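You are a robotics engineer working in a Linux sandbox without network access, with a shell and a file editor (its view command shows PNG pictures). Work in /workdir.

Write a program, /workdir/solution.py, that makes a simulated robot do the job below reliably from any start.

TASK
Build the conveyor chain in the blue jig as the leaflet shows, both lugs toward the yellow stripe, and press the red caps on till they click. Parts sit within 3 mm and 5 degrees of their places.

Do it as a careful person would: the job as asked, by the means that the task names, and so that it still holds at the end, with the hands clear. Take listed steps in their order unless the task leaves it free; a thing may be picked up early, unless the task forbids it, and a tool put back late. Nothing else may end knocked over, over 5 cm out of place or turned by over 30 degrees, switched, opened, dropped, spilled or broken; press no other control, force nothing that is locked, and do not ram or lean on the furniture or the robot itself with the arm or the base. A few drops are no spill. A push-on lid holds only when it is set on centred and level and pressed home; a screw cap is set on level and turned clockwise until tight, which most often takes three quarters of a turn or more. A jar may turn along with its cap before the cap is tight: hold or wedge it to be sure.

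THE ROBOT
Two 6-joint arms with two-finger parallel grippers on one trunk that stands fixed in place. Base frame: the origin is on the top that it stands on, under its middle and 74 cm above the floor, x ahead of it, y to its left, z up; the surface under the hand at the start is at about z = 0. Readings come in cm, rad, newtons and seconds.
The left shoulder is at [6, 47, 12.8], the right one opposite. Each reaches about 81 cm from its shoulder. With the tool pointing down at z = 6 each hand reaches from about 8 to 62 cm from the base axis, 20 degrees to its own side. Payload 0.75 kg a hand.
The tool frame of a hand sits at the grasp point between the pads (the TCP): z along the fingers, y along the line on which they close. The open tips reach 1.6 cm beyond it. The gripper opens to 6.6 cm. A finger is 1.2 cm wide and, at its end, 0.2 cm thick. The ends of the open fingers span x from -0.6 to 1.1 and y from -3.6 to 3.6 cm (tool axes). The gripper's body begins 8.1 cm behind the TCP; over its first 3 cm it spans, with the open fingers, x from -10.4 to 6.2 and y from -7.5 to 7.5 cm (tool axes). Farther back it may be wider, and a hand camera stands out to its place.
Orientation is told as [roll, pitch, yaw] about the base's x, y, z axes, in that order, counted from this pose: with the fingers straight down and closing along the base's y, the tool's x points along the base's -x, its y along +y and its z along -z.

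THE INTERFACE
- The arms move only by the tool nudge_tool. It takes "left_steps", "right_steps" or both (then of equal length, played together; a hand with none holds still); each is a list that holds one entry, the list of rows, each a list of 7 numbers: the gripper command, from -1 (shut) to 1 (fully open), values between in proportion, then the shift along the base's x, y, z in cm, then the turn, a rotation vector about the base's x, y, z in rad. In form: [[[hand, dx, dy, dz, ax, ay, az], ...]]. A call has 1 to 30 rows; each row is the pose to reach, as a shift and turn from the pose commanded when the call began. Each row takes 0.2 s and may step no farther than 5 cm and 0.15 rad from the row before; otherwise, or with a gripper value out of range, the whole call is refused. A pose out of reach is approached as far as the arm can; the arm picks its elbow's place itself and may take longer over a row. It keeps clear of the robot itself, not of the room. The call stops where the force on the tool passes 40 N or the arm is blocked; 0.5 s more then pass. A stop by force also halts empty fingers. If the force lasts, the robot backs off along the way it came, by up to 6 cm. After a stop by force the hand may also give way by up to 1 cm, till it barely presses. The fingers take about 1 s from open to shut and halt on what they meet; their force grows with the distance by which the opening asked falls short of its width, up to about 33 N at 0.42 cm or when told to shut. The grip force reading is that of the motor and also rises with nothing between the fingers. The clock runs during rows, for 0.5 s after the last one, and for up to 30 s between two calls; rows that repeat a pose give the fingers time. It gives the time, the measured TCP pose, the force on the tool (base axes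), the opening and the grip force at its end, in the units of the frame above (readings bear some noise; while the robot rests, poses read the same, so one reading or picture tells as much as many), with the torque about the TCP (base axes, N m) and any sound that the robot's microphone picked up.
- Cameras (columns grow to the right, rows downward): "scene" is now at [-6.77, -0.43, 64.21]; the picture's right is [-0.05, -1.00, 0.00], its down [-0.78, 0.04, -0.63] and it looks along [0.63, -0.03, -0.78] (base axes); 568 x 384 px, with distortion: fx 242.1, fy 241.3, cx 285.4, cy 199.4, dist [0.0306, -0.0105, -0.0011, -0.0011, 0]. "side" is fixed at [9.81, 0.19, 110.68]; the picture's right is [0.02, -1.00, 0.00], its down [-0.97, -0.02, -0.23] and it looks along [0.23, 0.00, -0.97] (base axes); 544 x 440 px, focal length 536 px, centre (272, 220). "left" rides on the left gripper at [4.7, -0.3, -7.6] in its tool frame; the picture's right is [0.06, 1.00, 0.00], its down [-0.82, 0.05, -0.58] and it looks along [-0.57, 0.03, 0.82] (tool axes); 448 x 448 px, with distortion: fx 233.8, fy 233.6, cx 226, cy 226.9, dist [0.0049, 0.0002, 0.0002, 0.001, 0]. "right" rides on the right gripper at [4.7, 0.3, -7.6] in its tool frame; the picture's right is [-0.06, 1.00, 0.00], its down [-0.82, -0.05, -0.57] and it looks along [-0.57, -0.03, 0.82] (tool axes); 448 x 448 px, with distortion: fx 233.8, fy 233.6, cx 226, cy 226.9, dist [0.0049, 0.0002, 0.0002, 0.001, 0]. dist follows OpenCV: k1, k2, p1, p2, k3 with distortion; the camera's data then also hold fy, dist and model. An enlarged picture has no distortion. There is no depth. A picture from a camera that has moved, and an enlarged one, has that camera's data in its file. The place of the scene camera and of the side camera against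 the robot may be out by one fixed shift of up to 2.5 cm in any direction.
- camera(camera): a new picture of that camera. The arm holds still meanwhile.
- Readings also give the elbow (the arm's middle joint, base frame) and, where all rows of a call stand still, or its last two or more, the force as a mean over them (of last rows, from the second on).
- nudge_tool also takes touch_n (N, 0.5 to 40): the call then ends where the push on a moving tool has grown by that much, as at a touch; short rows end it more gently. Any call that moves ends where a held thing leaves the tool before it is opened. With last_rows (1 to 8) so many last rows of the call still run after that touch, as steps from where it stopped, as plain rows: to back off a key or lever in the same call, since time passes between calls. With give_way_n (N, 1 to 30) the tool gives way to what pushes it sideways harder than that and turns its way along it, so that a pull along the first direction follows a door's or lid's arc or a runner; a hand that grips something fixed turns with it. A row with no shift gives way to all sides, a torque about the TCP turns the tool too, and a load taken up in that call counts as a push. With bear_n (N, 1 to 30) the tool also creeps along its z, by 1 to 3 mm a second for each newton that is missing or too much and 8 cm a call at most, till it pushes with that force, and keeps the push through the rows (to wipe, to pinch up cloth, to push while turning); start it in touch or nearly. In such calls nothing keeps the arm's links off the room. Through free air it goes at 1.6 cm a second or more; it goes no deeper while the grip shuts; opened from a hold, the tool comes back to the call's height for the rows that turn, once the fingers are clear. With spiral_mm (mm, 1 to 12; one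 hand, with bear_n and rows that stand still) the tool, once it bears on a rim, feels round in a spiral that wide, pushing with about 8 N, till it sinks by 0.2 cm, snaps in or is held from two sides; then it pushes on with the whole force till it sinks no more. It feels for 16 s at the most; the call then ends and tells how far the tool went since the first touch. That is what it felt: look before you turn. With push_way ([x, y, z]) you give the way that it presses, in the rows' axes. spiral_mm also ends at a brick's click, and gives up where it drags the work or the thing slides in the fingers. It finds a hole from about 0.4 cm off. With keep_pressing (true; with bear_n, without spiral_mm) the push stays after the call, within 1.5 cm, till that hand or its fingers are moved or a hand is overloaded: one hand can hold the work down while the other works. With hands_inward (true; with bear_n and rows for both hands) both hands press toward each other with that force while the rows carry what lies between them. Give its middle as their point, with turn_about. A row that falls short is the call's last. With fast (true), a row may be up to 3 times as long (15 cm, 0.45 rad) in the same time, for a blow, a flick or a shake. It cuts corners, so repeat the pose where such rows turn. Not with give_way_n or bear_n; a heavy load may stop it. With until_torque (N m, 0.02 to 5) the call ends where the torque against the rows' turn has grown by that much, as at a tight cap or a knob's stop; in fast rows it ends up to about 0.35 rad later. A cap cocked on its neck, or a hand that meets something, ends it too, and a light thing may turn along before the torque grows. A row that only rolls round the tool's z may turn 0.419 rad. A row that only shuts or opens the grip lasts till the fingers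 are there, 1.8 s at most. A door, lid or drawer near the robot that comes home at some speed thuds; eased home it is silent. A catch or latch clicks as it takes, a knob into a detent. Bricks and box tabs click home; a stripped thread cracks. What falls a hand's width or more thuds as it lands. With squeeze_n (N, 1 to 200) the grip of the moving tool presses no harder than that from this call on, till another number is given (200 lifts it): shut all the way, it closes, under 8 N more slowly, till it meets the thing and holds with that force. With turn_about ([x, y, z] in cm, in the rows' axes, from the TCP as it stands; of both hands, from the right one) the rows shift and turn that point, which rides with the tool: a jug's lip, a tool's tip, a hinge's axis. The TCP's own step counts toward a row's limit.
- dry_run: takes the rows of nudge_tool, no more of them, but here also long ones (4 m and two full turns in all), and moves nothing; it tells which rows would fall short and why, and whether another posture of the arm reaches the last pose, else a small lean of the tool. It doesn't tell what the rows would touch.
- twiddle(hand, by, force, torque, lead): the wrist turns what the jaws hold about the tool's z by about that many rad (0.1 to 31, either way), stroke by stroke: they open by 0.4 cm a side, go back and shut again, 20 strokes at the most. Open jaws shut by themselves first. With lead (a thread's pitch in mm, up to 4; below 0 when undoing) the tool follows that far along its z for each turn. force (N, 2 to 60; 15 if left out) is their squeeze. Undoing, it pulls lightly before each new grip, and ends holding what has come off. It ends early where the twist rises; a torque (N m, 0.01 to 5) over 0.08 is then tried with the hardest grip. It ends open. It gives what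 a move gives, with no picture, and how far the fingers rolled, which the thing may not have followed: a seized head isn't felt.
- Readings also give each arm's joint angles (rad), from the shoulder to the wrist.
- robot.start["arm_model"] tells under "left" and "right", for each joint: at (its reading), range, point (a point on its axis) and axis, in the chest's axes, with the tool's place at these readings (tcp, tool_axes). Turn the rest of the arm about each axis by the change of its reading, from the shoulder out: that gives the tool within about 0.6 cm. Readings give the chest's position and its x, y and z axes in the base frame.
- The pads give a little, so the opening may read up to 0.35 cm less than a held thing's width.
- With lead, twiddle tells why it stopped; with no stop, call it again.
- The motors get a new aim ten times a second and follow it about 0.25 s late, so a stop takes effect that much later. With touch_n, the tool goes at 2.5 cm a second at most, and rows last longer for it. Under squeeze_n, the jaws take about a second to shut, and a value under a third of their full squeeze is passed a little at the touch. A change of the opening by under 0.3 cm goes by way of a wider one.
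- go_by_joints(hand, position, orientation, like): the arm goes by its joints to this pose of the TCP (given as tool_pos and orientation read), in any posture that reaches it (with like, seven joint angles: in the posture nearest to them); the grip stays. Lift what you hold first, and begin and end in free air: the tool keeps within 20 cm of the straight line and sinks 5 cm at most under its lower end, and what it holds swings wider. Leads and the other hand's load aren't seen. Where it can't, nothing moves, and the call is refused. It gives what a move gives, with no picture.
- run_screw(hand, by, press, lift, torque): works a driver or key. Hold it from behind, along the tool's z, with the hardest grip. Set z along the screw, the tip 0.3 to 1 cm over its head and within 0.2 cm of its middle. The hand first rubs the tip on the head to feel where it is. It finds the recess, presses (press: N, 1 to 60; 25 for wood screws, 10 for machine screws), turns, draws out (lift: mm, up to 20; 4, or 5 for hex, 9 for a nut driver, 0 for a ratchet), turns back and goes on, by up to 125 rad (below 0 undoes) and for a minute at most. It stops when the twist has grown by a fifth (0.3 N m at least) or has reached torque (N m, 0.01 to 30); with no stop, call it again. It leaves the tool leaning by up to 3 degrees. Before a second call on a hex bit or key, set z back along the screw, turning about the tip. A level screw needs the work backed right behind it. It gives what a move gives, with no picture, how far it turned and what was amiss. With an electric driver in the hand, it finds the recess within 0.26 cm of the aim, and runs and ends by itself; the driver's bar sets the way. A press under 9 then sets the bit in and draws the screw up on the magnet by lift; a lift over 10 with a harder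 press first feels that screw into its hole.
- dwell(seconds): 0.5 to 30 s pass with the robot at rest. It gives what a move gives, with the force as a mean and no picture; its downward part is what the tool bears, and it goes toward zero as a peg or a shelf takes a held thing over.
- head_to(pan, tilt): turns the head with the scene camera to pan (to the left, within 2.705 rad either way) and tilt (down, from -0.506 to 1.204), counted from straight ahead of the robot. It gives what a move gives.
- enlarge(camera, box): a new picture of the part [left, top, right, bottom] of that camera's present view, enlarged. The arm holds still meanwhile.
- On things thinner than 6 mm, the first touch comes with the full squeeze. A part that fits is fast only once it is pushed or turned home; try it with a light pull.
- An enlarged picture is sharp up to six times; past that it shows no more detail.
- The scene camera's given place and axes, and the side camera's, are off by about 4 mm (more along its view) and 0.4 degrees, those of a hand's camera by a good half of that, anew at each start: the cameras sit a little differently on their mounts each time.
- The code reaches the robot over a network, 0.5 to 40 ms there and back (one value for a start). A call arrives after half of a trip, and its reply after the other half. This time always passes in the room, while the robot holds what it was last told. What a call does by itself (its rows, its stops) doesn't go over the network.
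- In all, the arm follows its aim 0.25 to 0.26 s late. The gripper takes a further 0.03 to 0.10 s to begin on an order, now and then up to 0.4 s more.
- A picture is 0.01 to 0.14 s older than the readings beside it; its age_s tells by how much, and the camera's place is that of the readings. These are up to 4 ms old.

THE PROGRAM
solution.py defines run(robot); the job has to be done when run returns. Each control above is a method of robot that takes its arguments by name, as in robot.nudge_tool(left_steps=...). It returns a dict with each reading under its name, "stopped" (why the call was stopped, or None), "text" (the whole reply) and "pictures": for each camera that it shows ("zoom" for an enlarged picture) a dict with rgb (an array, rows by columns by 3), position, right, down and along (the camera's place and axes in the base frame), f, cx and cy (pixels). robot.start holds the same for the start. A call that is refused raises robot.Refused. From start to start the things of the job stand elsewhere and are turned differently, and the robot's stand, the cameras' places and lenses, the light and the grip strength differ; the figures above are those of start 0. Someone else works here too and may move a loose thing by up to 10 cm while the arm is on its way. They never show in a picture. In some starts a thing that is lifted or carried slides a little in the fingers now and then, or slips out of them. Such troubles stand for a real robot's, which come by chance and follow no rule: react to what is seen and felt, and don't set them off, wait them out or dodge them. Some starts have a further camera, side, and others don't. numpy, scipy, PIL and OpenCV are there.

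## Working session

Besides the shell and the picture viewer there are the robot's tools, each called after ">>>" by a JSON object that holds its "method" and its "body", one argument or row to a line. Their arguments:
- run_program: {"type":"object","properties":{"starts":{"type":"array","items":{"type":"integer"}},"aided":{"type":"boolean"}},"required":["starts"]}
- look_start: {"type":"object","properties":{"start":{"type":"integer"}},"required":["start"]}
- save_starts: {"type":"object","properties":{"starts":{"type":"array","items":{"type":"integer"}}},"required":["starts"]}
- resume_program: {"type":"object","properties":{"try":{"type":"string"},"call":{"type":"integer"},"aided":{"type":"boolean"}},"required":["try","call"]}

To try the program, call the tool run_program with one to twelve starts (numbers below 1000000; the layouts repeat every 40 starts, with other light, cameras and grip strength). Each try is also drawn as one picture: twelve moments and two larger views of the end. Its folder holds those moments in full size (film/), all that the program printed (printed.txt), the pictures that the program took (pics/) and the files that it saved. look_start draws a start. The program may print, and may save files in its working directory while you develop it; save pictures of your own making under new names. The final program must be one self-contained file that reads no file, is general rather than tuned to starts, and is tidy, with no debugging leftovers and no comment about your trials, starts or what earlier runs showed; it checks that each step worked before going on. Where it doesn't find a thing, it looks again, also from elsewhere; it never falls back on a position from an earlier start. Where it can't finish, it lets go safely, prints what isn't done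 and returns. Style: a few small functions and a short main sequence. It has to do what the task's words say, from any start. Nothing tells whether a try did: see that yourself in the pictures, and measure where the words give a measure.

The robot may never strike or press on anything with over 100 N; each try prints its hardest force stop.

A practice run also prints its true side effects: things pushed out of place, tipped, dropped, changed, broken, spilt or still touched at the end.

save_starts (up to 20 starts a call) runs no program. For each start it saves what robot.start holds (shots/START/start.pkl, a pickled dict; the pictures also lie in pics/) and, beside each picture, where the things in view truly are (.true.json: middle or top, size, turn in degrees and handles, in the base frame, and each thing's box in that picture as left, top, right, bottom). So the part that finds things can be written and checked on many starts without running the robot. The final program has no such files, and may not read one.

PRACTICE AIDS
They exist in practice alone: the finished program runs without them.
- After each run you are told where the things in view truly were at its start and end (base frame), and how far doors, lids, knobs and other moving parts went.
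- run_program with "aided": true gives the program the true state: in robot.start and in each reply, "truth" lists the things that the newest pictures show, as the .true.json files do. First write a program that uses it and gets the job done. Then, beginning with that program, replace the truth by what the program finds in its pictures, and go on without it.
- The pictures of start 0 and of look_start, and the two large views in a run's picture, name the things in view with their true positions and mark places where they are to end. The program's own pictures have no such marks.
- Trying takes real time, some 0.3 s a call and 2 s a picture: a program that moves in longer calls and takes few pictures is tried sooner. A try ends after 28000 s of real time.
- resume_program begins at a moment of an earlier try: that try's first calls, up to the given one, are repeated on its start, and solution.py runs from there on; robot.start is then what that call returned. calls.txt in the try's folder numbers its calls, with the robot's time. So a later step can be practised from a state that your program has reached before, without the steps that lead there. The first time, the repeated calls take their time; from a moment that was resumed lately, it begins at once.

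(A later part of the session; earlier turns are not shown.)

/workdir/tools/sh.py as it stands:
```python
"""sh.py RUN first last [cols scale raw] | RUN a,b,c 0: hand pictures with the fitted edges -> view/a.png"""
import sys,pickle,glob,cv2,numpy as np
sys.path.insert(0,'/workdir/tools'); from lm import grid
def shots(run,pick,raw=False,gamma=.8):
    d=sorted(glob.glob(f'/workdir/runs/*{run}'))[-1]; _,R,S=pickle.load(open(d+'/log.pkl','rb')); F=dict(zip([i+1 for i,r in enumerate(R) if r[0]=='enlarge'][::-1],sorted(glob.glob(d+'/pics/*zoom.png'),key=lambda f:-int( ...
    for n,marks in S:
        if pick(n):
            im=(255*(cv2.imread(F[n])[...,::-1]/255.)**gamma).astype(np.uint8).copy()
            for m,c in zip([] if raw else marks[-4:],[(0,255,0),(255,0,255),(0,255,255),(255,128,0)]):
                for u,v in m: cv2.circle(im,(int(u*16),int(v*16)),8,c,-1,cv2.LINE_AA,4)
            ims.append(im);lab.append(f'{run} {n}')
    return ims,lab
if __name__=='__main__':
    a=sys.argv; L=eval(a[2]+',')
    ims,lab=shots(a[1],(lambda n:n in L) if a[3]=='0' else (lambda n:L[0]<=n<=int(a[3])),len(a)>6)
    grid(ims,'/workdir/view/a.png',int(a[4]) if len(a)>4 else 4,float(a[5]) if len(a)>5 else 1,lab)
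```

```bash
cd /workdir && cat src/65_plan.py src/70_task.py
```

```text
# ---------------------------------------------------------------- choosing how to hold a part

TILTS = np.radians([-25, -12, 0, 10, 20, 28, 35])
CRUISE = 10.0
BODY = np.array([*product((-3, 3), (-7.5, -3.7, 0, 3.7, 7.5), [9.7]), *product((-3, 3), (-7.5, 7.5), [13]), (6, 0, 8), (6, 0, 11),
                 *product((-11, -7), (-2.5, 2.5), (11, 15)), *product((-3, 3), (-3, 3), [24])])


@dataclass
class Grasp:
    cost: float
    arm: Arm
    hold: np.ndarray  # the hand's pose in the frame of the part
    turned: float     # by how much the part ends turned on its place


def hold(handle, angle, tilt, height):
    """The hand's pose on a part that lies at a height; a tilt brings the camera over the part."""
    length = (handle.middle[2] - max(handle.bottom, -height - 0.1) - 0.52 * abs(np.sin(tilt))) / np.cos(tilt)
    return shift(*handle.middle) @ turn("z", np.radians(angle)) @ turn("y", -tilt) @ shift(z=-length)


def finger_points(opening):
    outline = np.array([(-0.55, 0.2, 0), (0.55, 0.2, 0), (-0.7, 0.45, 1.2), (0.85, 0.5, 1.2), (-0.85, 0.8, 2.6), (1.2, 0.85, 2.6),
                        (-1, 0.5, 3.8), (1.5, 0.5, 3.8), (-1.2, 1.5, 5), (1.9, 1.5, 5), (-1.5, 2.5, 8), (2.5, 2.5, 8)])
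    outline[:, 1] += opening / 2
    return np.vstack([outline, outline * (1, -1, 1)])


def awkwardness(arm, hand, opening, obstacles):
    """A cost that grows as a pose of the hand nears the joints' limits or an obstacle."""
    cost = 0.0
    for height, ease in (0, (0, 0, 0.75, 0, 0.55, 0.3)), (max(2.0, CRUISE - hand[2, 3]), (0, 0, 0.45, 0, 0.4, 0.2)):
        joints = arm.joints_for(shift(z=height) @ hand)
        room = np.minimum(joints - LOWEST, HIGHEST - joints)
        gap = obstacles.distance(arm.links(joints)).min() if room.min() > 0.1 else 0
        if gap < 1:
            return np.inf
        cost += 12 * (np.maximum(ease - room, 0) ** 2).sum() + 0.5 * joints[3] ** 2 + 0.2 * max(4 - gap, 0) ** 2
    for other in obstacles.shunned:
        cost += 2 * np.exp(-((difference(hand, other) / (4, 4, 20, 0.4, 0.4, 0.6)) ** 2).sum())
    fingers = obstacles.distance(apply(hand, finger_points(opening))).min()
    body = apply(hand, BODY)
    body = min(obstacles.distance(body).min(), body[:, 2].min())
    return cost + 4 * max(0.5 - fingers, 0) ** 2 + 0.3 * max(4 - body, 0) ** 2 + 20 * max(1 - body, 0)


def best_grasp(arms, kind, source, target, obstacles):
    """The least awkward way for one of the arms to take a part at the source and set it down at the target."""
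    turns = np.arange(kind.turns) * 2 * np.pi / kind.turns
    grasps = []
    for arm, angle, tilt in product(arms, kind.handle.angles, TILTS):
        holds = [turn("z", turned) @ hold(kind.handle, angle, tilt, source[2, 3]) for turned in turns]
        take, give = (np.array([awkwardness(arm, place @ held, opening_for(kind), obstacles) for held in holds])
                      for place in (source, shift(z=0.6) @ target))
        cost = take.min() + give.min() + (5 if kind is CAP else 3) * (tilt - 0.05) ** 2 + 0.3 * np.sin(np.radians(2 * angle)) ** 2
        grasps.append(Grasp(cost, arm, holds[take.argmin()], turns[give.argmin()] - turns[take.argmin()]))
    return min(grasps, key=lambda grasp: grasp.cost)


def free_places(kind, obstacles):
    """Places for a part on the table between the arms, each with a cost for being cramped."""
    spots = np.array(list(product(np.arange(12, 30, 2.0), np.arange(-14, 15, 2.0), [0.5])))
    crowding = np.maximum(kind.radius + 2 - obstacles.distance(spots), 0) ** 2 + 0.002 * spots[:, 1] ** 2 + 0.002 * (spots[:, 0] - 18) ** 2
    for spot, angle in product(spots[np.argsort(crowding)[:4]], np.arange(0, 2 * np.pi / kind.turns, np.pi / 4)):
        place = shift(*spot[:2]) @ turn("z", angle)
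        gap = obstacles.distance(apply(place, kind.shape.edges[::4, :3])).min()
        yield 2 * max(1.5 - gap, 0) ** 2, place


def relay_place(arms, part, target, obstacles):
    """The free place from which a part is best taken anew, and the cost of going by it."""
    return min(((cost + sum(best_grasp(arms, part.kind, *ends, obstacles).cost for ends in ((part.pose, place), (place, target))), place)
                for cost, place in free_places(part.kind, obstacles)), key=lambda option: option[0])


def resting_place(arm, obstacles):
    """The free place where an arm can best lay down the part that it holds."""
    load = arm.load
    turns = [turn("z", angle) for angle in np.arange(load.kind.turns) * 2 * np.pi / load.kind.turns]
    return min(((cost + awkwardness(arm, place @ turned @ inverse(load.pose), opening_for(load.kind), obstacles), place @ turned)
                for (cost, place), turned in product(free_places(load.kind, obstacles), turns)), key=lambda option: option[0])[1]


def raised(hand, height=CRUISE):
    return shift(z=max(0, height - hand[2, 3])) @ hand


def route(arm, start, goal, obstacles):
    """The stops of a way with room to spare: straight, or over the open middle of the table."""
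    def room(stops):
        postures = np.vstack([arm.way(*leg, 3) for leg in zip([start, *stops], stops)])
        hand = np.vstack([BODY, finger_points(6)])
        gaps = [obstacles.distance(np.vstack([arm.links(joints), apply(arm.hand_at(joints), hand)])).min() for joints in postures]
        return min(3, *gaps) - 20 * abs(postures - np.clip(postures, LOWEST, HIGHEST)).max() - 0.2 * len(stops)

    middle = arm.joints_for(shift(26, 22 * arm.sign, 12))
    first, last = (arm.hand_at(np.r_[middle[:5], arm.joints_for(hand)[5]]) for hand in (start, goal))
    return max([goal], [first, goal], [last, goal], [first, last, goal], key=room)
# ---------------------------------------------------------------- moving about

def travel(bench, arm, goal):
    """Takes the other arm out of the way, then goes up, across and down."""
    for other in bench.arms:
        if other is not arm:
            park(bench, other)
    if arm.hand[2, 3] < CRUISE - 1.5:
        arm.move(raised(arm.hand), 1.5)
    for stop in route(arm, arm.hand, raised(goal), bench.obstacles()):
        arm.move(stop)
    if goal[2, 3] <= CRUISE:
        arm.settle(goal, 0.8)


def park(bench, arm):
    if np.linalg.norm(difference(arm.home, arm.hand)[:3]) > 6:
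        travel(bench, arm, arm.home)


def calibrate(bench, arm):
    """Lets an arm learn its errors from a few looks at the jig."""
    x, y = bench.jig[:2, 3]
    looks = []
    for dx, dy, z, angle in (0, 15, 11, 1.7), (2, 14, 10, 3.1), (0, 15, 10, 4.6):
        travel(bench, arm, shift(x + dx, y + arm.sign * dy, z) @ turn("z", arm.sign * angle))
        looks.append((arm.joints, arm.look(apply(arm.hand, (1, 0, -4)), 9)))
    arm.check_mount([view for _, view in looks])
    supports = []
    for arm.joints, view in looks:
        view.camera = arm.hand @ arm.mount
        supports.append(arm.learn(view, JIG, bench.jig, 0).support)
    if np.median(supports) < SURE:
        raise Trouble(f"the {arm.side} hand's camera does not see the jig")


def hand_views(bench):
    """Views of the table around the jig from the hands."""
    for arm, (dx, dy) in product(bench.arms, ((4, 17), (-10, 17))):
        arm.opening = WIDEST
        travel(bench, arm, shift(*bench.jig[:2, 3] + (dx, arm.sign * dy), 15) @ turn("z", -arm.sign * np.pi / 2) @ turn("y", -0.6))
        yield arm.look(apply(arm.hand, (0, 0, -5)), 50)


def survey(bench):
    """Finds the jig and the loose parts with the head, and with the hands what the head does not see."""
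    bench.loose = []
    bench.search(bench.scene_views())
    if bench.jig is None:
        raise Trouble("the jig is not found")
    for arm in bench.arms[::-1]:
        if not arm.errors.any():
            calibrate(bench, arm)
    if bench.missing():
        bench.search(hand_views(bench))
    bench.rack = bench.rack or [(part.pose @ shift(x, 0, -0.7), (0.4, 4, 0.7), 0)
                                for part in bench.loose if part.kind is INNER_PLATE for x in (-2.3, 2.3)]


# ---------------------------------------------------------------- handling the parts

NEARLY = spread(0.15, 0.15, 0.15, 0.4, 0.4, 0.4)


def seen(found, name):
    if found.support < SURE:
        raise Trouble(f"the {name} is not seen where it should be")
    return found.pose


def locate(bench, arm, part):
    """The pose of a loose part under the hand. One that seems to lie on the rack may lie farther off, on the table."""
    kind, ray = part.kind, part.pose[:3, 3] - bench.eye
    view = arm.look(part.pose[:3, 3], kind.radius + 3)
    leeway = spread(0.4, 0.4, 0, 0, 0, 0 if kind in ROUND else 3)
    found = arm.learn(view, kind.shape, part.pose, leeway, bench.covered(view))
    if found.support < SURE and kind.stock:
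        part.pose = shift(*ray * -part.pose[2, 3] / ray[2]) @ part.pose
        found = arm.learn(view, kind.shape, part.pose, leeway, bench.covered(view))
    return seen(found, kind.name)


def pick(bench, part, grasp):
    """Takes a loose part."""
    arm, kind = grasp.arm, part.kind
    travel(bench, arm, shift(z=7) @ part.pose @ grasp.hold)
    place = locate(bench, arm, part)
    arm.opening = opening_for(kind)
    arm.move(shift(z=2.5) @ place @ grasp.hold, 1.5)
    arm.settle(shift(z=2) @ place @ grasp.hold, 0.3)
    view = arm.look(place[:3, 3], kind.radius + 1.5)
    place = seen(fit(view, kind.shape, place, NEARLY, hidden=bench.covered(view)), kind.name)
    arm.settle(shift(z=0.6) @ place @ grasp.hold, 0.12)
    arm.move(place @ grasp.hold, 0.4)
    note('PICK', kind.name, untwist(inverse(place @ grasp.hold) @ arm.hand) * [1, 1, 1, 57, 57, 57])
    arm.grip(0)
    if abs(arm.width - kind.handle.width + 0.1) > 0.26:
        raise Trouble(f"the fingers missed the {kind.name}")
    bench.loose.remove(part)
    held = inverse(arm.hand) @ place
    arm.load = Part(kind, shift(y=-apply(held, kind.handle.middle)[1]) @ held)


def see_load(arm, view):
    """Finds how the held part lies in the fingers now; it may have slid."""
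    load = arm.load
    fits = [fit(view, load.kind.shape, arm.hand @ load.pose, leeway, arm.hand)
            for leeway in (spread(0.15, 0.08, 0.15, 1, 2, 1.5), spread(0.5, 0.08, 0.6, 1.5, 8, 4))]
    load.pose = inverse(arm.hand) @ seen(fits[int(fits[1].support > fits[0].support + 0.05)], f"held {load.kind.name}")
    note('HELD', untwist(load.pose) * [1, 1, 1, 57, 57, 57])


def put_down(bench, arm, place):
    """Lays the held part on the table."""
    load, goal = arm.load, place @ inverse(arm.load.pose)
    travel(bench, arm, shift(z=6) @ goal)
    arm.move(shift(z=1) @ goal, 1.5)
    arm.lower(shift(z=-0.5) @ goal)
    bench.loose.append(Part(load.kind, place))
    arm.release()


def align(bench, arm, place):
    """Brings the held part right above its place in the jig's frame, and returns the jig's pose as the hand sees it."""
    chain, load, jig = bench.chain(), arm.load, None
    for _ in range(5):
        view = arm.look(apply(arm.hand, load.pose[:3, 3] + (0.7, 0, 0)), 6.5)
        see_load(arm, arm.look(arm.hand[:3, 3], 2.5) if load.kind is CAP else view)
        hidden = behind(view, load.kind.shape, arm.hand @ load.pose)
        jig = seen(arm.learn(view, chain, bench.jig, 0, hidden) if jig is None else fit(view, chain, jig, NEARLY, jig @ place, hidden), "jig")
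        hover = jig @ shift(z=load.kind.depth + 0.4) @ place @ inverse(load.pose)
        miss = difference(hover, arm.hand)
        note('ALIGN', miss * [1, 1, 1, 57, 57, 57])
        miss = np.linalg.norm(miss * (1, 1, 0.3, 2, 2, HALF))
        if miss > 0.08:
            arm.settle(hover, 0.07)
        if miss < 0.2:
            return jig
    raise Trouble(f"the {load.kind.name} does not come to rest above its place")


def inspect(bench, arm, kind, place, jig):
    """The jig's pose, and in its frame the pose of a part just let go."""
    chain, view = bench.chain(), arm.look((jig @ place)[:3, 3], 7)
    jig = seen(fit(view, chain, jig, NEARLY, jig @ place, behind(view, kind.shape, jig @ place)), "jig")
    found = fit(view, kind.shape, jig @ place, spread(0.1, 0.1, 0.2, 1.5, 1.5, 1), hidden=behind(view, chain, jig, -0.03))
    note('SEATED', kind.name, place[0, 3] / PITCH, difference(inverse(jig) @ found.pose, place) * [1, 1, 1, 57, 57, 57], found.support)
    return jig, inverse(jig) @ seen(found, kind.name)


def tap(arm, top):
    """Presses a cap home with the shut fingertips."""
    goal = pose(top, arm.hand[:3, :3])
    arm.grip(0)
    arm.settle(shift(z=0.5) @ goal, 0.1)
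    arm.lower(goal)
    arm.press((10, 16, 22, 27, 32))
    arm.grip(0)
    arm.move(shift(z=2) @ arm.hand, 0.8)
    arm.grip(3)


def insert(bench, arm, seat, turned):
    """Sets the held part into its place and checks that it sits there."""
    load, kind = arm.load, arm.load.kind
    place = bench.seat(kind, seat) @ turn("z", turned)
    travel(bench, arm, bench.jig @ raised(place, 8) @ inverse(load.pose))
    arm.snapped = False
    for _ in range(4):
        jig = align(bench, arm, place)
        height = arm.lower(jig @ place @ inverse(load.pose), load.pose[:3, 3])
        note('REST', kind.name, difference(inverse(jig) @ arm.hand @ load.pose, place) * [1, 1, 1, 57, 57, 57])
        if height < max(kind.depth / 2 + 0.05, kind.depth - 0.6):
            break
        arm.move(shift(z=kind.depth - height + 1) @ arm.hand, 0.5)
    else:
        raise Trouble(f"the {kind.name} does not go in")
    if kind is CAP:
        arm.press((10, 15, 20, 24))
    arm.release()
    jig, found = inspect(bench, arm, kind, place, jig)
    if kind is CAP and not arm.snapped:
        tap(arm, apply(jig @ found, (0, 0, 1.42)))
        jig, found = inspect(bench, arm, kind, place, jig)
    ends = np.array([(-HALF, 0, 0), (HALF, 0, 0)]) * (kind not in ROUND)
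    if not arm.snapped and abs(apply(found, ends) - apply(place, ends)).max() > 0.25:
        bench.loose.append(Part(kind, bench.jig @ found))
    else:
        bench.build_in(kind, seat, found @ turn("z", -turned))


def install(bench, kind, seat):
    """Takes a part one step toward its seat: into the jig, or to where a hand can take it there."""
    parts = sorted((part for part in bench.loose if part.kind is kind), key=lambda part: (inverse(bench.jig) @ part.pose)[0, 3])
    if not parts:
        raise Trouble(f"no further {kind.name} is found")
    target = bench.jig @ bench.seat(kind, seat)
    part = min(parts, key=lambda part: apart(part, Part(kind, target)))
    if apart(part, Part(kind, target)) > 2:
        part = parts[:1 + sum(other < seat for other in bench.open_seats(kind))][-1]
    obstacles = bench.obstacles(part)
    grasp = best_grasp(bench.arms, kind, part.pose, target, obstacles)
    cost, place = relay_place(bench.arms, part, target, obstacles) if grasp.cost > 3 else (np.inf, None)
    note('PART', kind.name, seat, part.pose[:3, 3], grasp.arm.side, grasp.cost, np.degrees([np.arcsin(grasp.hold[2, 0]), heading(grasp.hold), grasp.turned]), cost)
    if min(cost, grasp.cost) > 40:
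        raise Trouble(f"the {kind.name} is out of reach")
    if cost + 1 < grasp.cost:
        grasp = best_grasp(bench.arms, kind, part.pose, place, obstacles)
        pick(bench, part, grasp)
        put_down(bench, grasp.arm, place @ turn("z", grasp.turned))
    else:
        pick(bench, part, grasp)
        insert(bench, grasp.arm, seat, grasp.turned)


def clear_hands(bench):
    """Lays down what the hands hold and takes them out of the way."""
    for arm in sorted(bench.arms * 3, key=lambda arm: arm.hand[2, 3]):
        try:
            if arm.load:
                put_down(bench, arm, resting_place(arm, bench.obstacles()))
            if arm.opening == 0:
                arm.grip(min(arm.width + 1.2, WIDEST))
            park(bench, arm)
        except Trouble as trouble:
            print(f"While clearing the hands, {trouble}.")


def complete(bench, kind, seat):
    """Works on one seat till its part is in, and looks anew after each trouble."""
    for _ in range(8):
        try:
            if not any(part.kind is kind for part in bench.loose):
                clear_hands(bench)
                survey(bench)
            install(bench, kind, seat)
        except Trouble as trouble:
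            print(f"Looking again, as {trouble}.")
            note('TROUBLE', trouble)
            bench.shunned.append(min((arm.hand for arm in bench.arms), key=lambda hand: hand[2, 3]))
            clear_hands(bench)
            bench.loose = []
        if seat not in bench.open_seats(kind):
            return
    raise Trouble(f"a {kind.name} could not be put in")


def run(robot):
    bench = Bench(robot)
    try:
        for arm in bench.arms:
            arm.move(arm.home)
        for kind in KINDS:
            for seat in kind.seats:
                complete(bench, kind, seat)
    except Trouble as trouble:
        undone = ", ".join(f"{len(bench.open_seats(kind))} x {kind.name}" for kind in KINDS if bench.open_seats(kind))
        print(f"Not finished, as {trouble}. Still to put in: {undone}.")
    clear_hands(bench)
```

```bash
cd /workdir && cat dev/wrap.py tools/build.py tools/ev.sh tools/o.sh
```

```text
# ================================================================ development wrapper
import pickle, traceback, sys, time as _time
np.set_printoptions(suppress=True, linewidth=200, precision=2)
_OUT, _REPLIES, _SHOTS = [], [], []
_STATE = dict(time=0.0)


def note(*items):
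    _OUT.append(f"{len(_REPLIES):4d} " + " ".join(f"{i:.2f}" if isinstance(i, float) else str(i) for i in items))


class _Recorder:
    def __init__(self, robot):
        self._robot, self.start, self.Refused = robot, robot.start, robot.Refused

    def __getattr__(self, name):
        def call(**options):
            reply = getattr(self._robot, name)(**options)
            kept = dict(reply, pictures={k: dict(p, rgb=None) for k, p in reply.get("pictures", {}).items()})
            _REPLIES.append((name, options, kept))
            return reply
        return call


_fit, _play, _look, _run = fit, Arm.play, Arm.look, run


def fit(view, shape, guess, covariance, pivot=None, hidden=None):
    found = _fit(view, shape, guess, covariance, pivot, hidden)
    if hasattr(view, "marks"):
        edges = Fitter(view, shape, found.pose, np.eye(6), hidden=hidden).visible(np.zeros(6))
        view.marks.append(view.pixels(apply(found.pose, edges[:, :3])).astype(np.float32))
        note("   fit", sys._getframe(1).f_code.co_name, len(edges), float(found.support), found.offset * [1, 1, 1, 57, 57, 57], "z", float(found.pose[2, 3]))
    return found


def _logged_look(self, *arguments):
    view = _look(self, *arguments)
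    view.marks = []
    _SHOTS.append((len(_REPLIES), view.marks))
    return view


def _logged_play(self, postures, *arguments, **options):
    try:
        return _play(self, postures, *arguments, **options)
    finally:
        r = _REPLIES[-1][2]
        caller = sys._getframe(1)
        goal = caller.f_locals.get("goal")
        miss = difference(self.hand, goal) * [1, 1, 1, 57, 57, 57] if getattr(goal, "shape", 0) == (4, 4) else ""
        extra = [l for l in r["text"].split("\n") if not l.startswith(("time", "left_", "right_", "chest", "head pan", "left joints", "right joints"))]
        note("     ", self.side[0], caller.f_code.co_name, r.get("time"), self.hand[:3, 3], miss, "w", self.width, "F", r.get(self.side + "_contact_force"), *extra)


Arm.look, Arm.play = _logged_look, _logged_play


def print(*items):
    note("PRINT", *items)


def run(robot):
    try:
        _run(_Recorder(robot))
        sys.stdout.write(f"calls {len(_REPLIES)} troubles {sum('TROUBLE' in l for l in _OUT)} parts {sum('PART' in l for l in _OUT)} rests {sum('REST' in l for l in _OUT)} " + "".join(l for l in _OUT if 'Not fin' in l) + "\n")
    except Exception:
        note(traceback.format_exc())
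        sys.stdout.write(traceback.format_exc()[-300:])
    finally:
        open("out.txt", "w").write("\n".join(_OUT) + "\n")
        pickle.dump((robot.start, _REPLIES, _SHOTS), open("log.pkl", "wb"))
import glob,sys
s='\n\n'.join(open(f).read() for f in sorted(glob.glob('/workdir/src/*.py')))
if 'final' not in sys.argv:
    s+=open('/workdir/dev/wrap.py').read()
    for extra in sys.argv[1:]: s+='\n'+open(extra).read()
open('/workdir/solution.py','w').write(s); compile(s,'solution.py','exec'); print(s.count('\n'),'lines')
#!/bin/bash
# ev.sh RUNNO : troubles and repeated steps of all starts of a run
for d in $(ls -d /workdir/runs/$1_start* | sort -V); do
  awk -v n=${d##*/} '/ PART /{key=$3" "$4" "$5; if(key==last && !relay) print n, "AGAIN", $0; last=key; rests=0; relay=($NF!="inf")} / REST /{rests++; if(rests>1) print n,"RETRY after", prev; prev=$0} /TROUBLE|leant|out of reach| tap |Error|thud/{if($0!~/PRINT/) print n,$0}' $d/out.txt
done | sed 's/  */ /g; s/\[ /[/g; s/\b0\././g; s/,//g' | cut -c1-${2:-170}
#!/bin/bash
# o.sh RUN first last : log lines of these calls
awk -v a=$2 -v b=$3 '$1+0>=a && $1+0<=b' $(ls -d /workdir/runs/*$1 | tail -1)/out.txt | sed 's/  */ /g; s/\[ /[/g; s/\b0\././g; s/,//g' | cut -c1-${4:-170}
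```

>>> {"method": "run_program", "body": {
  "starts": [5,8,3]
}}

```text
start 5: the program ran to its end; ended at 1442 s after 969 calls; force stops 0; side effects: none; picture: runs/012_start5/film.png
truly, at the start (base frame, cm): pin link middle [13.0, 23.8, 2.3], turned -133.0 degrees; lug plate middle [43.4, -39.8, 1.4], turned 56.0 degrees; pin link middle [26.9, 31.3, 2.3], turned 99.0 degrees; lug plate middle [27.1, 9.4, 1.4], turned -107.0 degrees; bush link middle [18.6, 11.4, 1.4], turned 63.0 degrees; inner plate middle [45.9, 36.8, 1.6], turned -103.0 degrees; bush link middle [44.8, 18.4, 1.4], turned -23.0 degrees; inner plate middle [51.7, 35.4, 1.6], turned -106.0 degrees; bush link middle [44.3, 3.4, 1.4], turned -108.0 degrees; inner plate middle [57.5, 34.0, 1.6], turned -103.0 degrees; chain roller middle [46.8, -12.6, 0.9], turned 13.0 degrees; chain roller middle [39.1, -18.2, 0.9], turned -97.0 degrees; chain roller middle [47.8, -30.7, 0.9], turned -72.0 degrees; chain roller middle [30.4, -19.8, 0.9], turned -178.0 degrees; chain roller middle [17.5, -14.4, 0.9], turned 2.0 degrees; chain roller middle [66.1, -23.4, 0.9], turned 176.0 degrees
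truly, at the end (base frame, cm): pin link middle [36.4, -2.3, 3.8], turned 90.0 degrees; lug plate middle [37.0, -2.3, 6.0], turned -90.0 degrees; pin link middle [36.5, 10.3, 3.8], turned -90.0 degrees; lug plate middle [37.0, 10.3, 6.0], turned -91.0 degrees; bush link middle [36.4, 3.9, 3.3], turned 90.0 degrees; inner plate middle [36.4, 16.6, 4.4], turned -90.0 degrees; bush link middle [36.5, 16.6, 3.2], turned -90.0 degrees; inner plate middle [36.4, 3.9, 4.4], turned -90.0 degrees; bush link middle [36.5, -8.6, 3.2], turned -89.0 degrees; inner plate middle [36.4, -8.6, 4.4], turned -90.0 degrees; chain roller middle [36.4, 19.7, 3.2], turned 43.0 degrees; chain roller middle [36.5, 7.1, 3.2], turned -143.0 degrees; chain roller middle [36.5, -11.7, 3.2], turned -87.0 degrees; chain roller middle [36.5, 0.8, 3.2], turned 47.0 degrees; chain roller middle [36.5, 13.4, 3.2], turned 167.0 degrees; chain roller middle [36.4, -5.5, 3.2], turned -76.0 degrees
calls 969 troubles 9 parts 31 rests 25

start 8: the program ran to its end; ended at 1317 s after 845 calls; force stops 0; side effects: none; picture: runs/012_start8/film.png
truly, at the start (base frame, cm): pin link middle [15.6, -10.7, 2.3], turned 171.0 degrees; lug plate middle [24.2, -19.3, 1.4], turned -4.0 degrees; pin link middle [32.7, 39.9, 2.3], turned 122.0 degrees; lug plate middle [39.8, -26.5, 1.4], turned -161.0 degrees; bush link middle [46.6, 18.0, 1.4], turned -107.0 degrees; inner plate middle [44.2, 32.5, 1.6], turned -85.0 degrees; bush link middle [46.0, 3.9, 1.4], turned -86.0 degrees; inner plate middle [50.2, 32.9, 1.6], turned -88.0 degrees; bush link middle [47.5, -9.1, 1.4], turned -86.0 degrees; inner plate middle [56.2, 33.3, 1.6], turned -85.0 degrees; chain roller middle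 [64.1, -24.2, 0.9], turned -84.0 degrees; chain roller middle [20.6, -3.8, 0.9], turned 64.0 degrees; chain roller middle [57.5, -26.6, 0.9], turned -65.0 degrees; chain roller middle [48.8, -41.6, 0.9], turned -100.0 degrees; chain roller middle [42.6, -33.4, 0.9], turned -104.0 degrees; chain roller middle [20.3, -28.1, 0.9], turned -53.0 degrees
truly, at the end (base frame, cm): pin link middle [36.5, -2.2, 3.8], turned 90.0 degrees; lug plate middle [37.0, 10.3, 6.0], turned -90.0 degrees; pin link middle [36.5, 10.3, 3.8], turned -90.0 degrees; lug plate middle [37.1, -2.2, 6.0], turned -91.0 degrees; bush link middle [36.5, 16.6, 3.2], turned 91.0 degrees; inner plate middle [36.5, -8.5, 4.4], turned 89.0 degrees; bush link middle [36.5, 4.0, 3.3], turned -89.0 degrees; inner plate middle [36.5, 4.1, 4.4], turned 91.0 degrees; bush link middle [36.5, -8.6, 3.2], turned 90.0 degrees; inner plate middle [36.5, 16.7, 4.4], turned -89.0 degrees; chain roller middle [36.6, 13.5, 3.2], turned -88.0 degrees; chain roller middle [36.5, 19.8, 3.2], turned -11.0 degrees; chain roller middle [36.5, 7.2, 3.2], turned -65.0 degrees; chain roller middle [36.5, -11.7, 3.2], turned -100.0 degrees; chain roller middle [36.6, -5.4, 3.2], turned 15.0 degrees; chain roller middle [36.6, 0.9, 3.2], turned 172.0 degrees
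calls 845 troubles 5 parts 26 rests 25

start 3: the program ran to its end; ended at 901 s after 577 calls; force stops 0; side effects: none; picture: runs/012_start3/film.png
truly, at the start (base frame, cm): pin link middle [33.6, -7.7, 2.3], turned 105.0 degrees; lug plate middle [14.6, -29.9, 1.4], turned -79.0 degrees; pin link middle [12.8, 9.9, 2.3], turned -82.0 degrees; lug plate middle [28.9, -37.5, 1.4], turned -48.0 degrees; bush link middle [34.7, 13.2, 1.4], turned 66.0 degrees; inner plate middle [15.6, 30.6, 1.6], turned -86.0 degrees; bush link middle [16.0, -11.7, 1.4], turned 115.0 degrees; inner plate middle [21.6, 31.0, 1.6], turned -89.0 degrees; bush link middle [50.7, -28.4, 1.4], turned -173.0 degrees; inner plate middle [27.6, 31.3, 1.6], turned -86.0 degrees; chain roller middle [40.5, -8.4, 0.9], turned -76.0 degrees; chain roller middle [37.8, -29.7, 0.9], turned -111.0 degrees; chain roller middle [39.8, -19.9, 0.9], turned 68.0 degrees; chain roller middle [-0.9, -23.8, 0.9], turned -78.0 degrees; chain roller middle [6.0, -18.6, 0.9], turned 163.0 degrees; chain roller middle [31.4, -18.0, 0.9], turned -52.0 degrees
truly, at the end (base frame, cm): pin link middle [26.5, -2.2, 3.8], turned -90.0 degrees; lug plate middle [14.6, -29.9, 1.4], turned -79.0 degrees; pin link middle [26.5, 10.3, 3.8], turned 90.0 degrees; lug plate middle [28.9, -37.5, 1.4], turned -48.0 degrees; bush link middle [16.6, 3.6, 2.3], turned 137.0 degrees; inner plate middle [15.6, 30.6, 1.6], turned -86.0 degrees; bush link middle [16.0, -11.7, 1.4], turned 115.0 degrees; inner plate middle [21.6, 31.0, 1.6], turned -89.0 degrees; bush link middle [26.5, -8.6, 3.2], turned -90.0 degrees; inner plate middle [27.6, 31.3, 1.6], turned -86.0 degrees; chain roller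 middle [40.5, -8.4, 0.9], turned -76.0 degrees; chain roller middle [37.8, -29.7, 0.9], turned -111.0 degrees; chain roller middle [39.8, -19.9, 0.9], turned 68.0 degrees; chain roller middle [-0.9, -23.8, 0.9], turned -78.0 degrees; chain roller middle [6.0, -18.6, 0.9], turned 163.0 degrees; chain roller middle [31.4, -18.0, 0.9], turned -52.0 degrees
calls 577 troubles 10 parts 13 rests 5  577 PRINT Not finished, as a bush link could not be put in. Still to put in: 2 x bush link, 6 x roller, 3 x inner plate, 2 x lug plate, 4 x cap.
```

```bash
cd /workdir && bash tools/ev.sh 012 200
```

```text
012_start3 71 TROUBLE the held pin link is not seen where it should be
012_start3 AGAIN 93 PART pin link 1 [16.27 8.23 -. ] left .01 [. 90. -180.] inf
012_start3 106 TROUBLE the held pin link is not seen where it should be
012_start3 AGAIN 129 PART pin link 1 [12.24 14. -. ] left .15 [. 90. .] inf
012_start3 RETRY after 148 REST pin link [-.11 .17 .45 .15 -.14 .19]
012_start3 RETRY after 159 REST pin link [.02 .46 .58 .29 -.59 .44]
012_start3 216 TROUBLE the held bush link is not seen where it should be
012_start3 AGAIN 267 PART bush link -2 [16.63 3.72 -. ] left .01 [. 90. .] inf
012_start3 272 TROUBLE the bush link is not seen where it should be
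012_start3 AGAIN 316 PART bush link -2 [16.65 3.7 -. ] left .01 [. -90. 180.] inf
012_start3 324 TROUBLE the bush link is not seen where it should be
012_start3 AGAIN 368 PART bush link -2 [16.62 3.71 -. ] left .16 [. 90. .] inf
012_start3 373 TROUBLE the bush link is not seen where it should be
012_start3 AGAIN 417 PART bush link -2 [16.64 3.7 -. ] left .21 [. -80. -180.] inf
012_start3 422 TROUBLE the bush link is not seen where it should be
012_start3 AGAIN 466 PART bush link -2 [16.61 3.72 -. ] left .69 [. -50. 180.] inf
012_start3 471 TROUBLE the bush link is not seen where it should be
012_start3 AGAIN 515 PART bush link -2 [16.62 3.72 -. ] left .97 [10. 50. .] inf
012_start3 523 TROUBLE the bush link is not seen where it should be
012_start3 AGAIN 567 PART bush link -2 [16.63 3.72 -. ] left 1.20 [-12. -110. -180.] inf
012_start3 575 TROUBLE the bush link is not seen where it should be
012_start5 AGAIN 80 PART pin link 1 [36.07 -2.73 1.76] right .01 [. 90. .] inf
012_start5 95 TROUBLE the held pin link is not seen where it should be
012_start5 AGAIN 119 PART pin link 1 [13.7 2.62 -. ] right .01 [. 90. 180.] inf
012_start5 162 TROUBLE the held bush link is not seen where it should be
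012_start5 AGAIN 184 PART bush link 2 [16.73 -3.77 -. ] right .01 [. 90. -180.] inf
012_start5 199 TROUBLE the held bush link is not seen where it should be
012_start5 AGAIN 220 PART bush link 2 [17.98 -8.16 . ] right .09 [. 90. .] inf
012_start5 234 TROUBLE the held bush link is not seen where it should be
012_start5 AGAIN 257 PART bush link 2 [15.63 4.66 . ] right .16 [. -90. .] inf
012_start5 330 TROUBLE the held bush link is not seen where it should be
012_start5 AGAIN 351 PART bush link 0 [18.05 8.47 . ] left .15 [. -90. -180.] inf
012_start5 364 TROUBLE the held bush link is not seen where it should be
012_start5 AGAIN 387 PART bush link 0 [11.27 4.56 . ] left .31 [10. 90. -180.] inf
012_start5 400 TROUBLE the held bush link is not seen where it should be
012_start5 AGAIN 422 PART bush link 0 [11.49 .29 -. ] left .33 [. 90. -180.] inf
012_start5 433 TROUBLE the bush link slipped out of the fingers
012_start5 AGAIN 446 PART bush link 0 [13.66 .38 -. ] left .34 [10. 90. .] inf
012_start5 RETRY after 810 REST cap [.15 .22 .78 .52 -.71 -.08]
012_start5 RETRY after 817 REST cap [.26 .29 .83 .45 -.83 .25]
012_start5 RETRY after 824 REST cap [.34 .13 .88 .47 -.67 -.33]
012_start5 832 TROUBLE the cap does not go in
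012_start8 59 TROUBLE the pin link is not seen where it should be
012_start8 AGAIN 73 PART pin link 1 [5.75 -11.13 -. ] right .27 [10. -70. 180.] inf
012_start8 176 TROUBLE the held bush link is not seen where it should be
012_start8 AGAIN 198 PART bush link 0 [23.41 9.71 -. ] left .01 [. 90. -180.] inf
012_start8 212 TROUBLE the held bush link is not seen where it should be
012_start8 AGAIN 234 PART bush link 0 [18.09 12.09 -. ] left .11 [. -90. -180.] inf
012_start8 247 TROUBLE the held bush link is not seen where it should be
012_start8 250 l settle 380.70 [20.17 8.24 7.03] [-.07 .02 .45 1.23 .1 -.05] w .00 F [1.6 -1.9 2.6] heard: thud
012_start8 AGAIN 264 PART bush link 0 [22.59 10.44 . ] left .18 [. -90. .] inf
012_start8 RETRY after 402 REST roller [-.08 -.01 1.71 .16 .39 -.18]
012_start8 RETRY after 711 REST cap [.19 .07 .85 .44 -.58 -.15]
012_start8 RETRY after 721 REST cap [.23 .12 .93 .2 -.71 -.1 ]
012_start8 RETRY after 728 REST cap [.25 .13 .96 .29 -.69 -.09]
012_start8 736 TROUBLE the cap does not go in
```

```bash
cd /workdir && bash tools/o.sh 012_start3 30 175 190 | grep -v " settle \| move "
```

```text
 30 fit learn 1134 .81 [.81 -.45 -.01 -.21 -1.35 -1.65] z .04
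 30 fit learn 670 .80 [.1 .08 .01 .35 -.62 -.02] z -.10
 30 fit learn 513 .78 [. .19 -.02 1.09 .18 -.04] z -.31
 30 PART pin link -1 [12.56 9.86 -. ] left .01 [. 90. .] inf
 33 fit learn 307 .74 [-.15 .19 -.15 .26 -.97 .1 ] z -.15
 36 fit pick 269 .82 [-.05 .1 .06 .17 .36 -.2 ] z -.04
 39 PICK pin link [.02 -.09 -.09 -.21 -.02 .03]
 40 l grip 57.40 [12.79 7.07 .65] w .72 F [.6 -2.0 .6]
 45 fit see_load 209 .78 [.03 -.03 -.02 .19 .08 .06] z 7.70
 45 fit see_load 209 .78 [.03 -.03 -.02 .19 .1 .06] z 7.70
 45 HELD [.07 -3.17 -.73 .41 .48 -89.4 ]
 45 fit learn 584 .63 [-.3 -.08 -.18 .09 .57 .08] z -.20
 45 ALIGN [-.24 -.18 -5.63 -.71 .28 -.03]
 49 fit see_load 211 .76 [.02 . .01 .09 -.14 -.15] z 2.28
 49 fit see_load 211 .76 [.02 . .02 .11 -.12 -.17] z 2.29
 49 HELD [.08 -3.16 -.73 .59 .44 -89.54]
 49 fit align 381 .66 [.02 .08 .12 .73 .24 .03] z -.06
 49 ALIGN [. -.02 .01 .36 -.49 .28]
 51 REST pin link [-.04 .04 .06 .04 .01 -.13]
 52 l grip 77.10 [26.04 13.48 2.26] w .72 F [.1 1.1 -1.3]
 53 l grip 78.00 [25.98 13.45 2.27] w 3.02 F [-.8 1.0 -2.2]
 55 fit inspect 437 .66 [-.03 .02 .01 -.14 .02 -.11] z -.05
 55 fit inspect 294 .74 [-.02 .04 .06 -.46 -.02 -.16] z 1.55
 55 SEATED pin link -1.00 [-.02 .04 .06 -.46 -.02 -.16] .74
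 55 PART pin link 1 [33.51 -7.6 -. ] right .01 [. -90. -180.] inf
 61 fit learn 306 .80 [-.24 -.21 .05 -.67 1.46 -.12] z .06
 64 fit pick 267 .75 [.09 -.1 -.03 -.21 -.24 -.05] z .01
 66 PICK pin link [-.06 -.03 -.15 .16 .19 .09]
 67 r grip 104.20 [32.5 -4.76 .66] w .72 F [1.7 2.1 -.9]
 71 fit see_load 217 .25 [-. . -.09 .12 -.88 -2.35] z 7.86
 71 fit see_load 287 .36 [1.67 .28 -1.55 -.25 1.16 .03] z 6.36
 71 PRINT Looking again as the held pin link is not seen where it should be.
 71 TROUBLE the held pin link is not seen where it should be
 78 r grip 125.50 [14.15 6.23 .75] w .72 F [1.3 8.9 -.5]
 79 r grip 126.80 [14.1 6.23 .75] w 3.02 F [.6 5.1 -.1]
 93 PART pin link 1 [16.27 8.23 -. ] left .01 [. 90. -180.] inf
 96 fit learn 305 .85 [-.09 -.01 .05 -.4 -.3 -.15] z .06
 99 fit pick 270 .87 [. .01 -.01 -.08 .07 . ] z .04
 101 PICK pin link [.01 .09 -.15 .08 -.27 -.03]
 102 l grip 152.00 [18.46 10.33 .68] w .72 F [-.4 1.8 -.4]
 106 fit see_load 204 .25 [-.1 -.02 .08 .01 1.95 -2.25] z 7.39
 106 fit see_load 148 .31 [-1.16 -.04 .05 -.19 4.65 .16] z 7.37
 106 PRINT Looking again as the held pin link is not seen where it should be.
 106 TROUBLE the held pin link is not seen where it should be
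 114 l grip 175.20 [11.84 11.02 1.31] w .72 F [.4 .8 -1.4]
 115 l grip 176.20 [11.79 11.01 1.34] w 3.02 F [.1 .9 -1.3]
 129 PART pin link 1 [12.24 14. -. ] left .15 [. 90. .] inf
 132 fit learn 307 .77 [. .16 -.06 -.08 -.73 .26] z -.07
 135 fit pick 257 .76 [.01 .08 .05 .16 -.08 .18] z -.01
 137 PICK pin link [-.05 .01 -. -.22 .13 .15]
 138 l grip 204.30 [12.11 11.03 .76] w .72 F [1.0 -2.2 .2]
 142 fit see_load 241 .38 [.74 -. -.44 1.18 -.47 -2.87] z 6.88
 142 fit see_load 264 .66 [.15 . -2.96 1.57 -3.53 -3.34] z 4.34
 142 HELD [.08 -3.12 -3.84 4.37 -1.53 -92.92]
 142 fit learn 658 .65 [-.39 . -.11 .24 .9 .06] z -.10
 142 ALIGN [-.35 -.14 -2.29 -2.34 3.92 3.47]
 145 fit see_load 268 .86 [.05 .07 -.29 -1.05 2.04 .35] z 1.95
 145 fit see_load 268 .86 [.05 .07 -.29 -1.07 2.05 .35] z 1.94
 145 HELD [.01 -3.11 -4.07 1.9 -.81 -92.6 ]
 145 fit align 447 .68 [.04 -.04 -.24 -1.02 -.03 -.18] z -.31
 145 ALIGN [-.05 -.09 .08 1.16 -.88 -.7 ]
 148 REST pin link [-.11 .17 .45 .15 -.14 .19]
 150 fit see_load 270 .87 [-.01 -.01 -.02 -.31 -.86 -1.37] z 2.31
 150 fit see_load 270 .87 [-.01 -.01 -.02 -.29 -.87 -1.39] z 2.31
 150 HELD [-.02 -3.14 -4.07 2.36 -1.75 -93.96]
 150 fit learn 427 .66 [-.36 -.04 -.29 .19 1.63 -.1 ] z -.29
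 150 ALIGN [-.08 -.17 -.31 .21 .64 1.33]
 157 fit see_load 274 .86 [. -. -. .02 -1.68 .14] z 2.17
 157 fit see_load 274 .86 [. -.01 . .04 -1.7 .13] z 2.17
 157 HELD [.12 -3.14 -4.07 3.76 -3.02 -93.79]
 157 fit align 444 .67 [. .01 -.03 -.23 .04 .07] z -.27
 157 ALIGN [-.03 .08 -.15 .13 2.04 -.04]
 159 REST pin link [.02 .46 .58 .29 -.59 .44]
 161 fit see_load 258 .78 [-.02 .01 .01 .24 7.25 -.59] z 2.66
 161 fit see_load 258 .77 [-.02 .01 .01 .27 7.31 -.62] z 2.66
 161 HELD [-.46 -3.11 -4.05 -2.04 2.69 -94.43]
 161 fit learn 439 .73 [-.33 -.02 -.42 .29 2.51 -.16] z -.39
 161 ALIGN [-.24 -.07 -.69 1.07 -6.31 .18]
 165 fit see_load 262 .83 [.02 . .02 -.23 -2.11 .06] z 2.03
 165 fit see_load 262 .83 [.02 . .01 -.25 -2.11 .07] z 2.03
 165 HELD [-.28 -3.13 -4.04 -.46 .9 -94.38]
 165 fit align 418 .63 [.05 .12 .37 .89 .26 .04] z .05
 165 ALIGN [.06 -.14 .29 .47 1.16 -.24]
 167 REST pin link [-.15 .19 .2 .23 .46 -.05]
 168 l grip 246.70 [26.44 .93 5.98] w .69 F [-.5 1.2 -.6]
 169 l grip 247.60 [26.41 .87 6.25] w 2.99 F [-2.6 5.6 -2.5]
 171 fit inspect 501 .68 [-. -.02 -.04 .25 -.26 .18] z -.01
 171 fit inspect 307 .76 [-.11 .08 .19 1.06 -.19 -.53] z 1.65
 171 SEATED pin link 1.00 [-.11 .08 .19 1.06 -.19 -.53] .76
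 171 PART bush link 2 [50.63 -28.14 . ] right .18 [. 90. 180.] inf
 175 fit learn 312 .71 [-.24 -.54 -.14 -.44 -.57 -.11] z -.12
```

```bash
cd /workdir && python tools/sh.py 012_start3 45,71,106,142,216,272 0 3 0.8 raw
```

```text
(no output)
```

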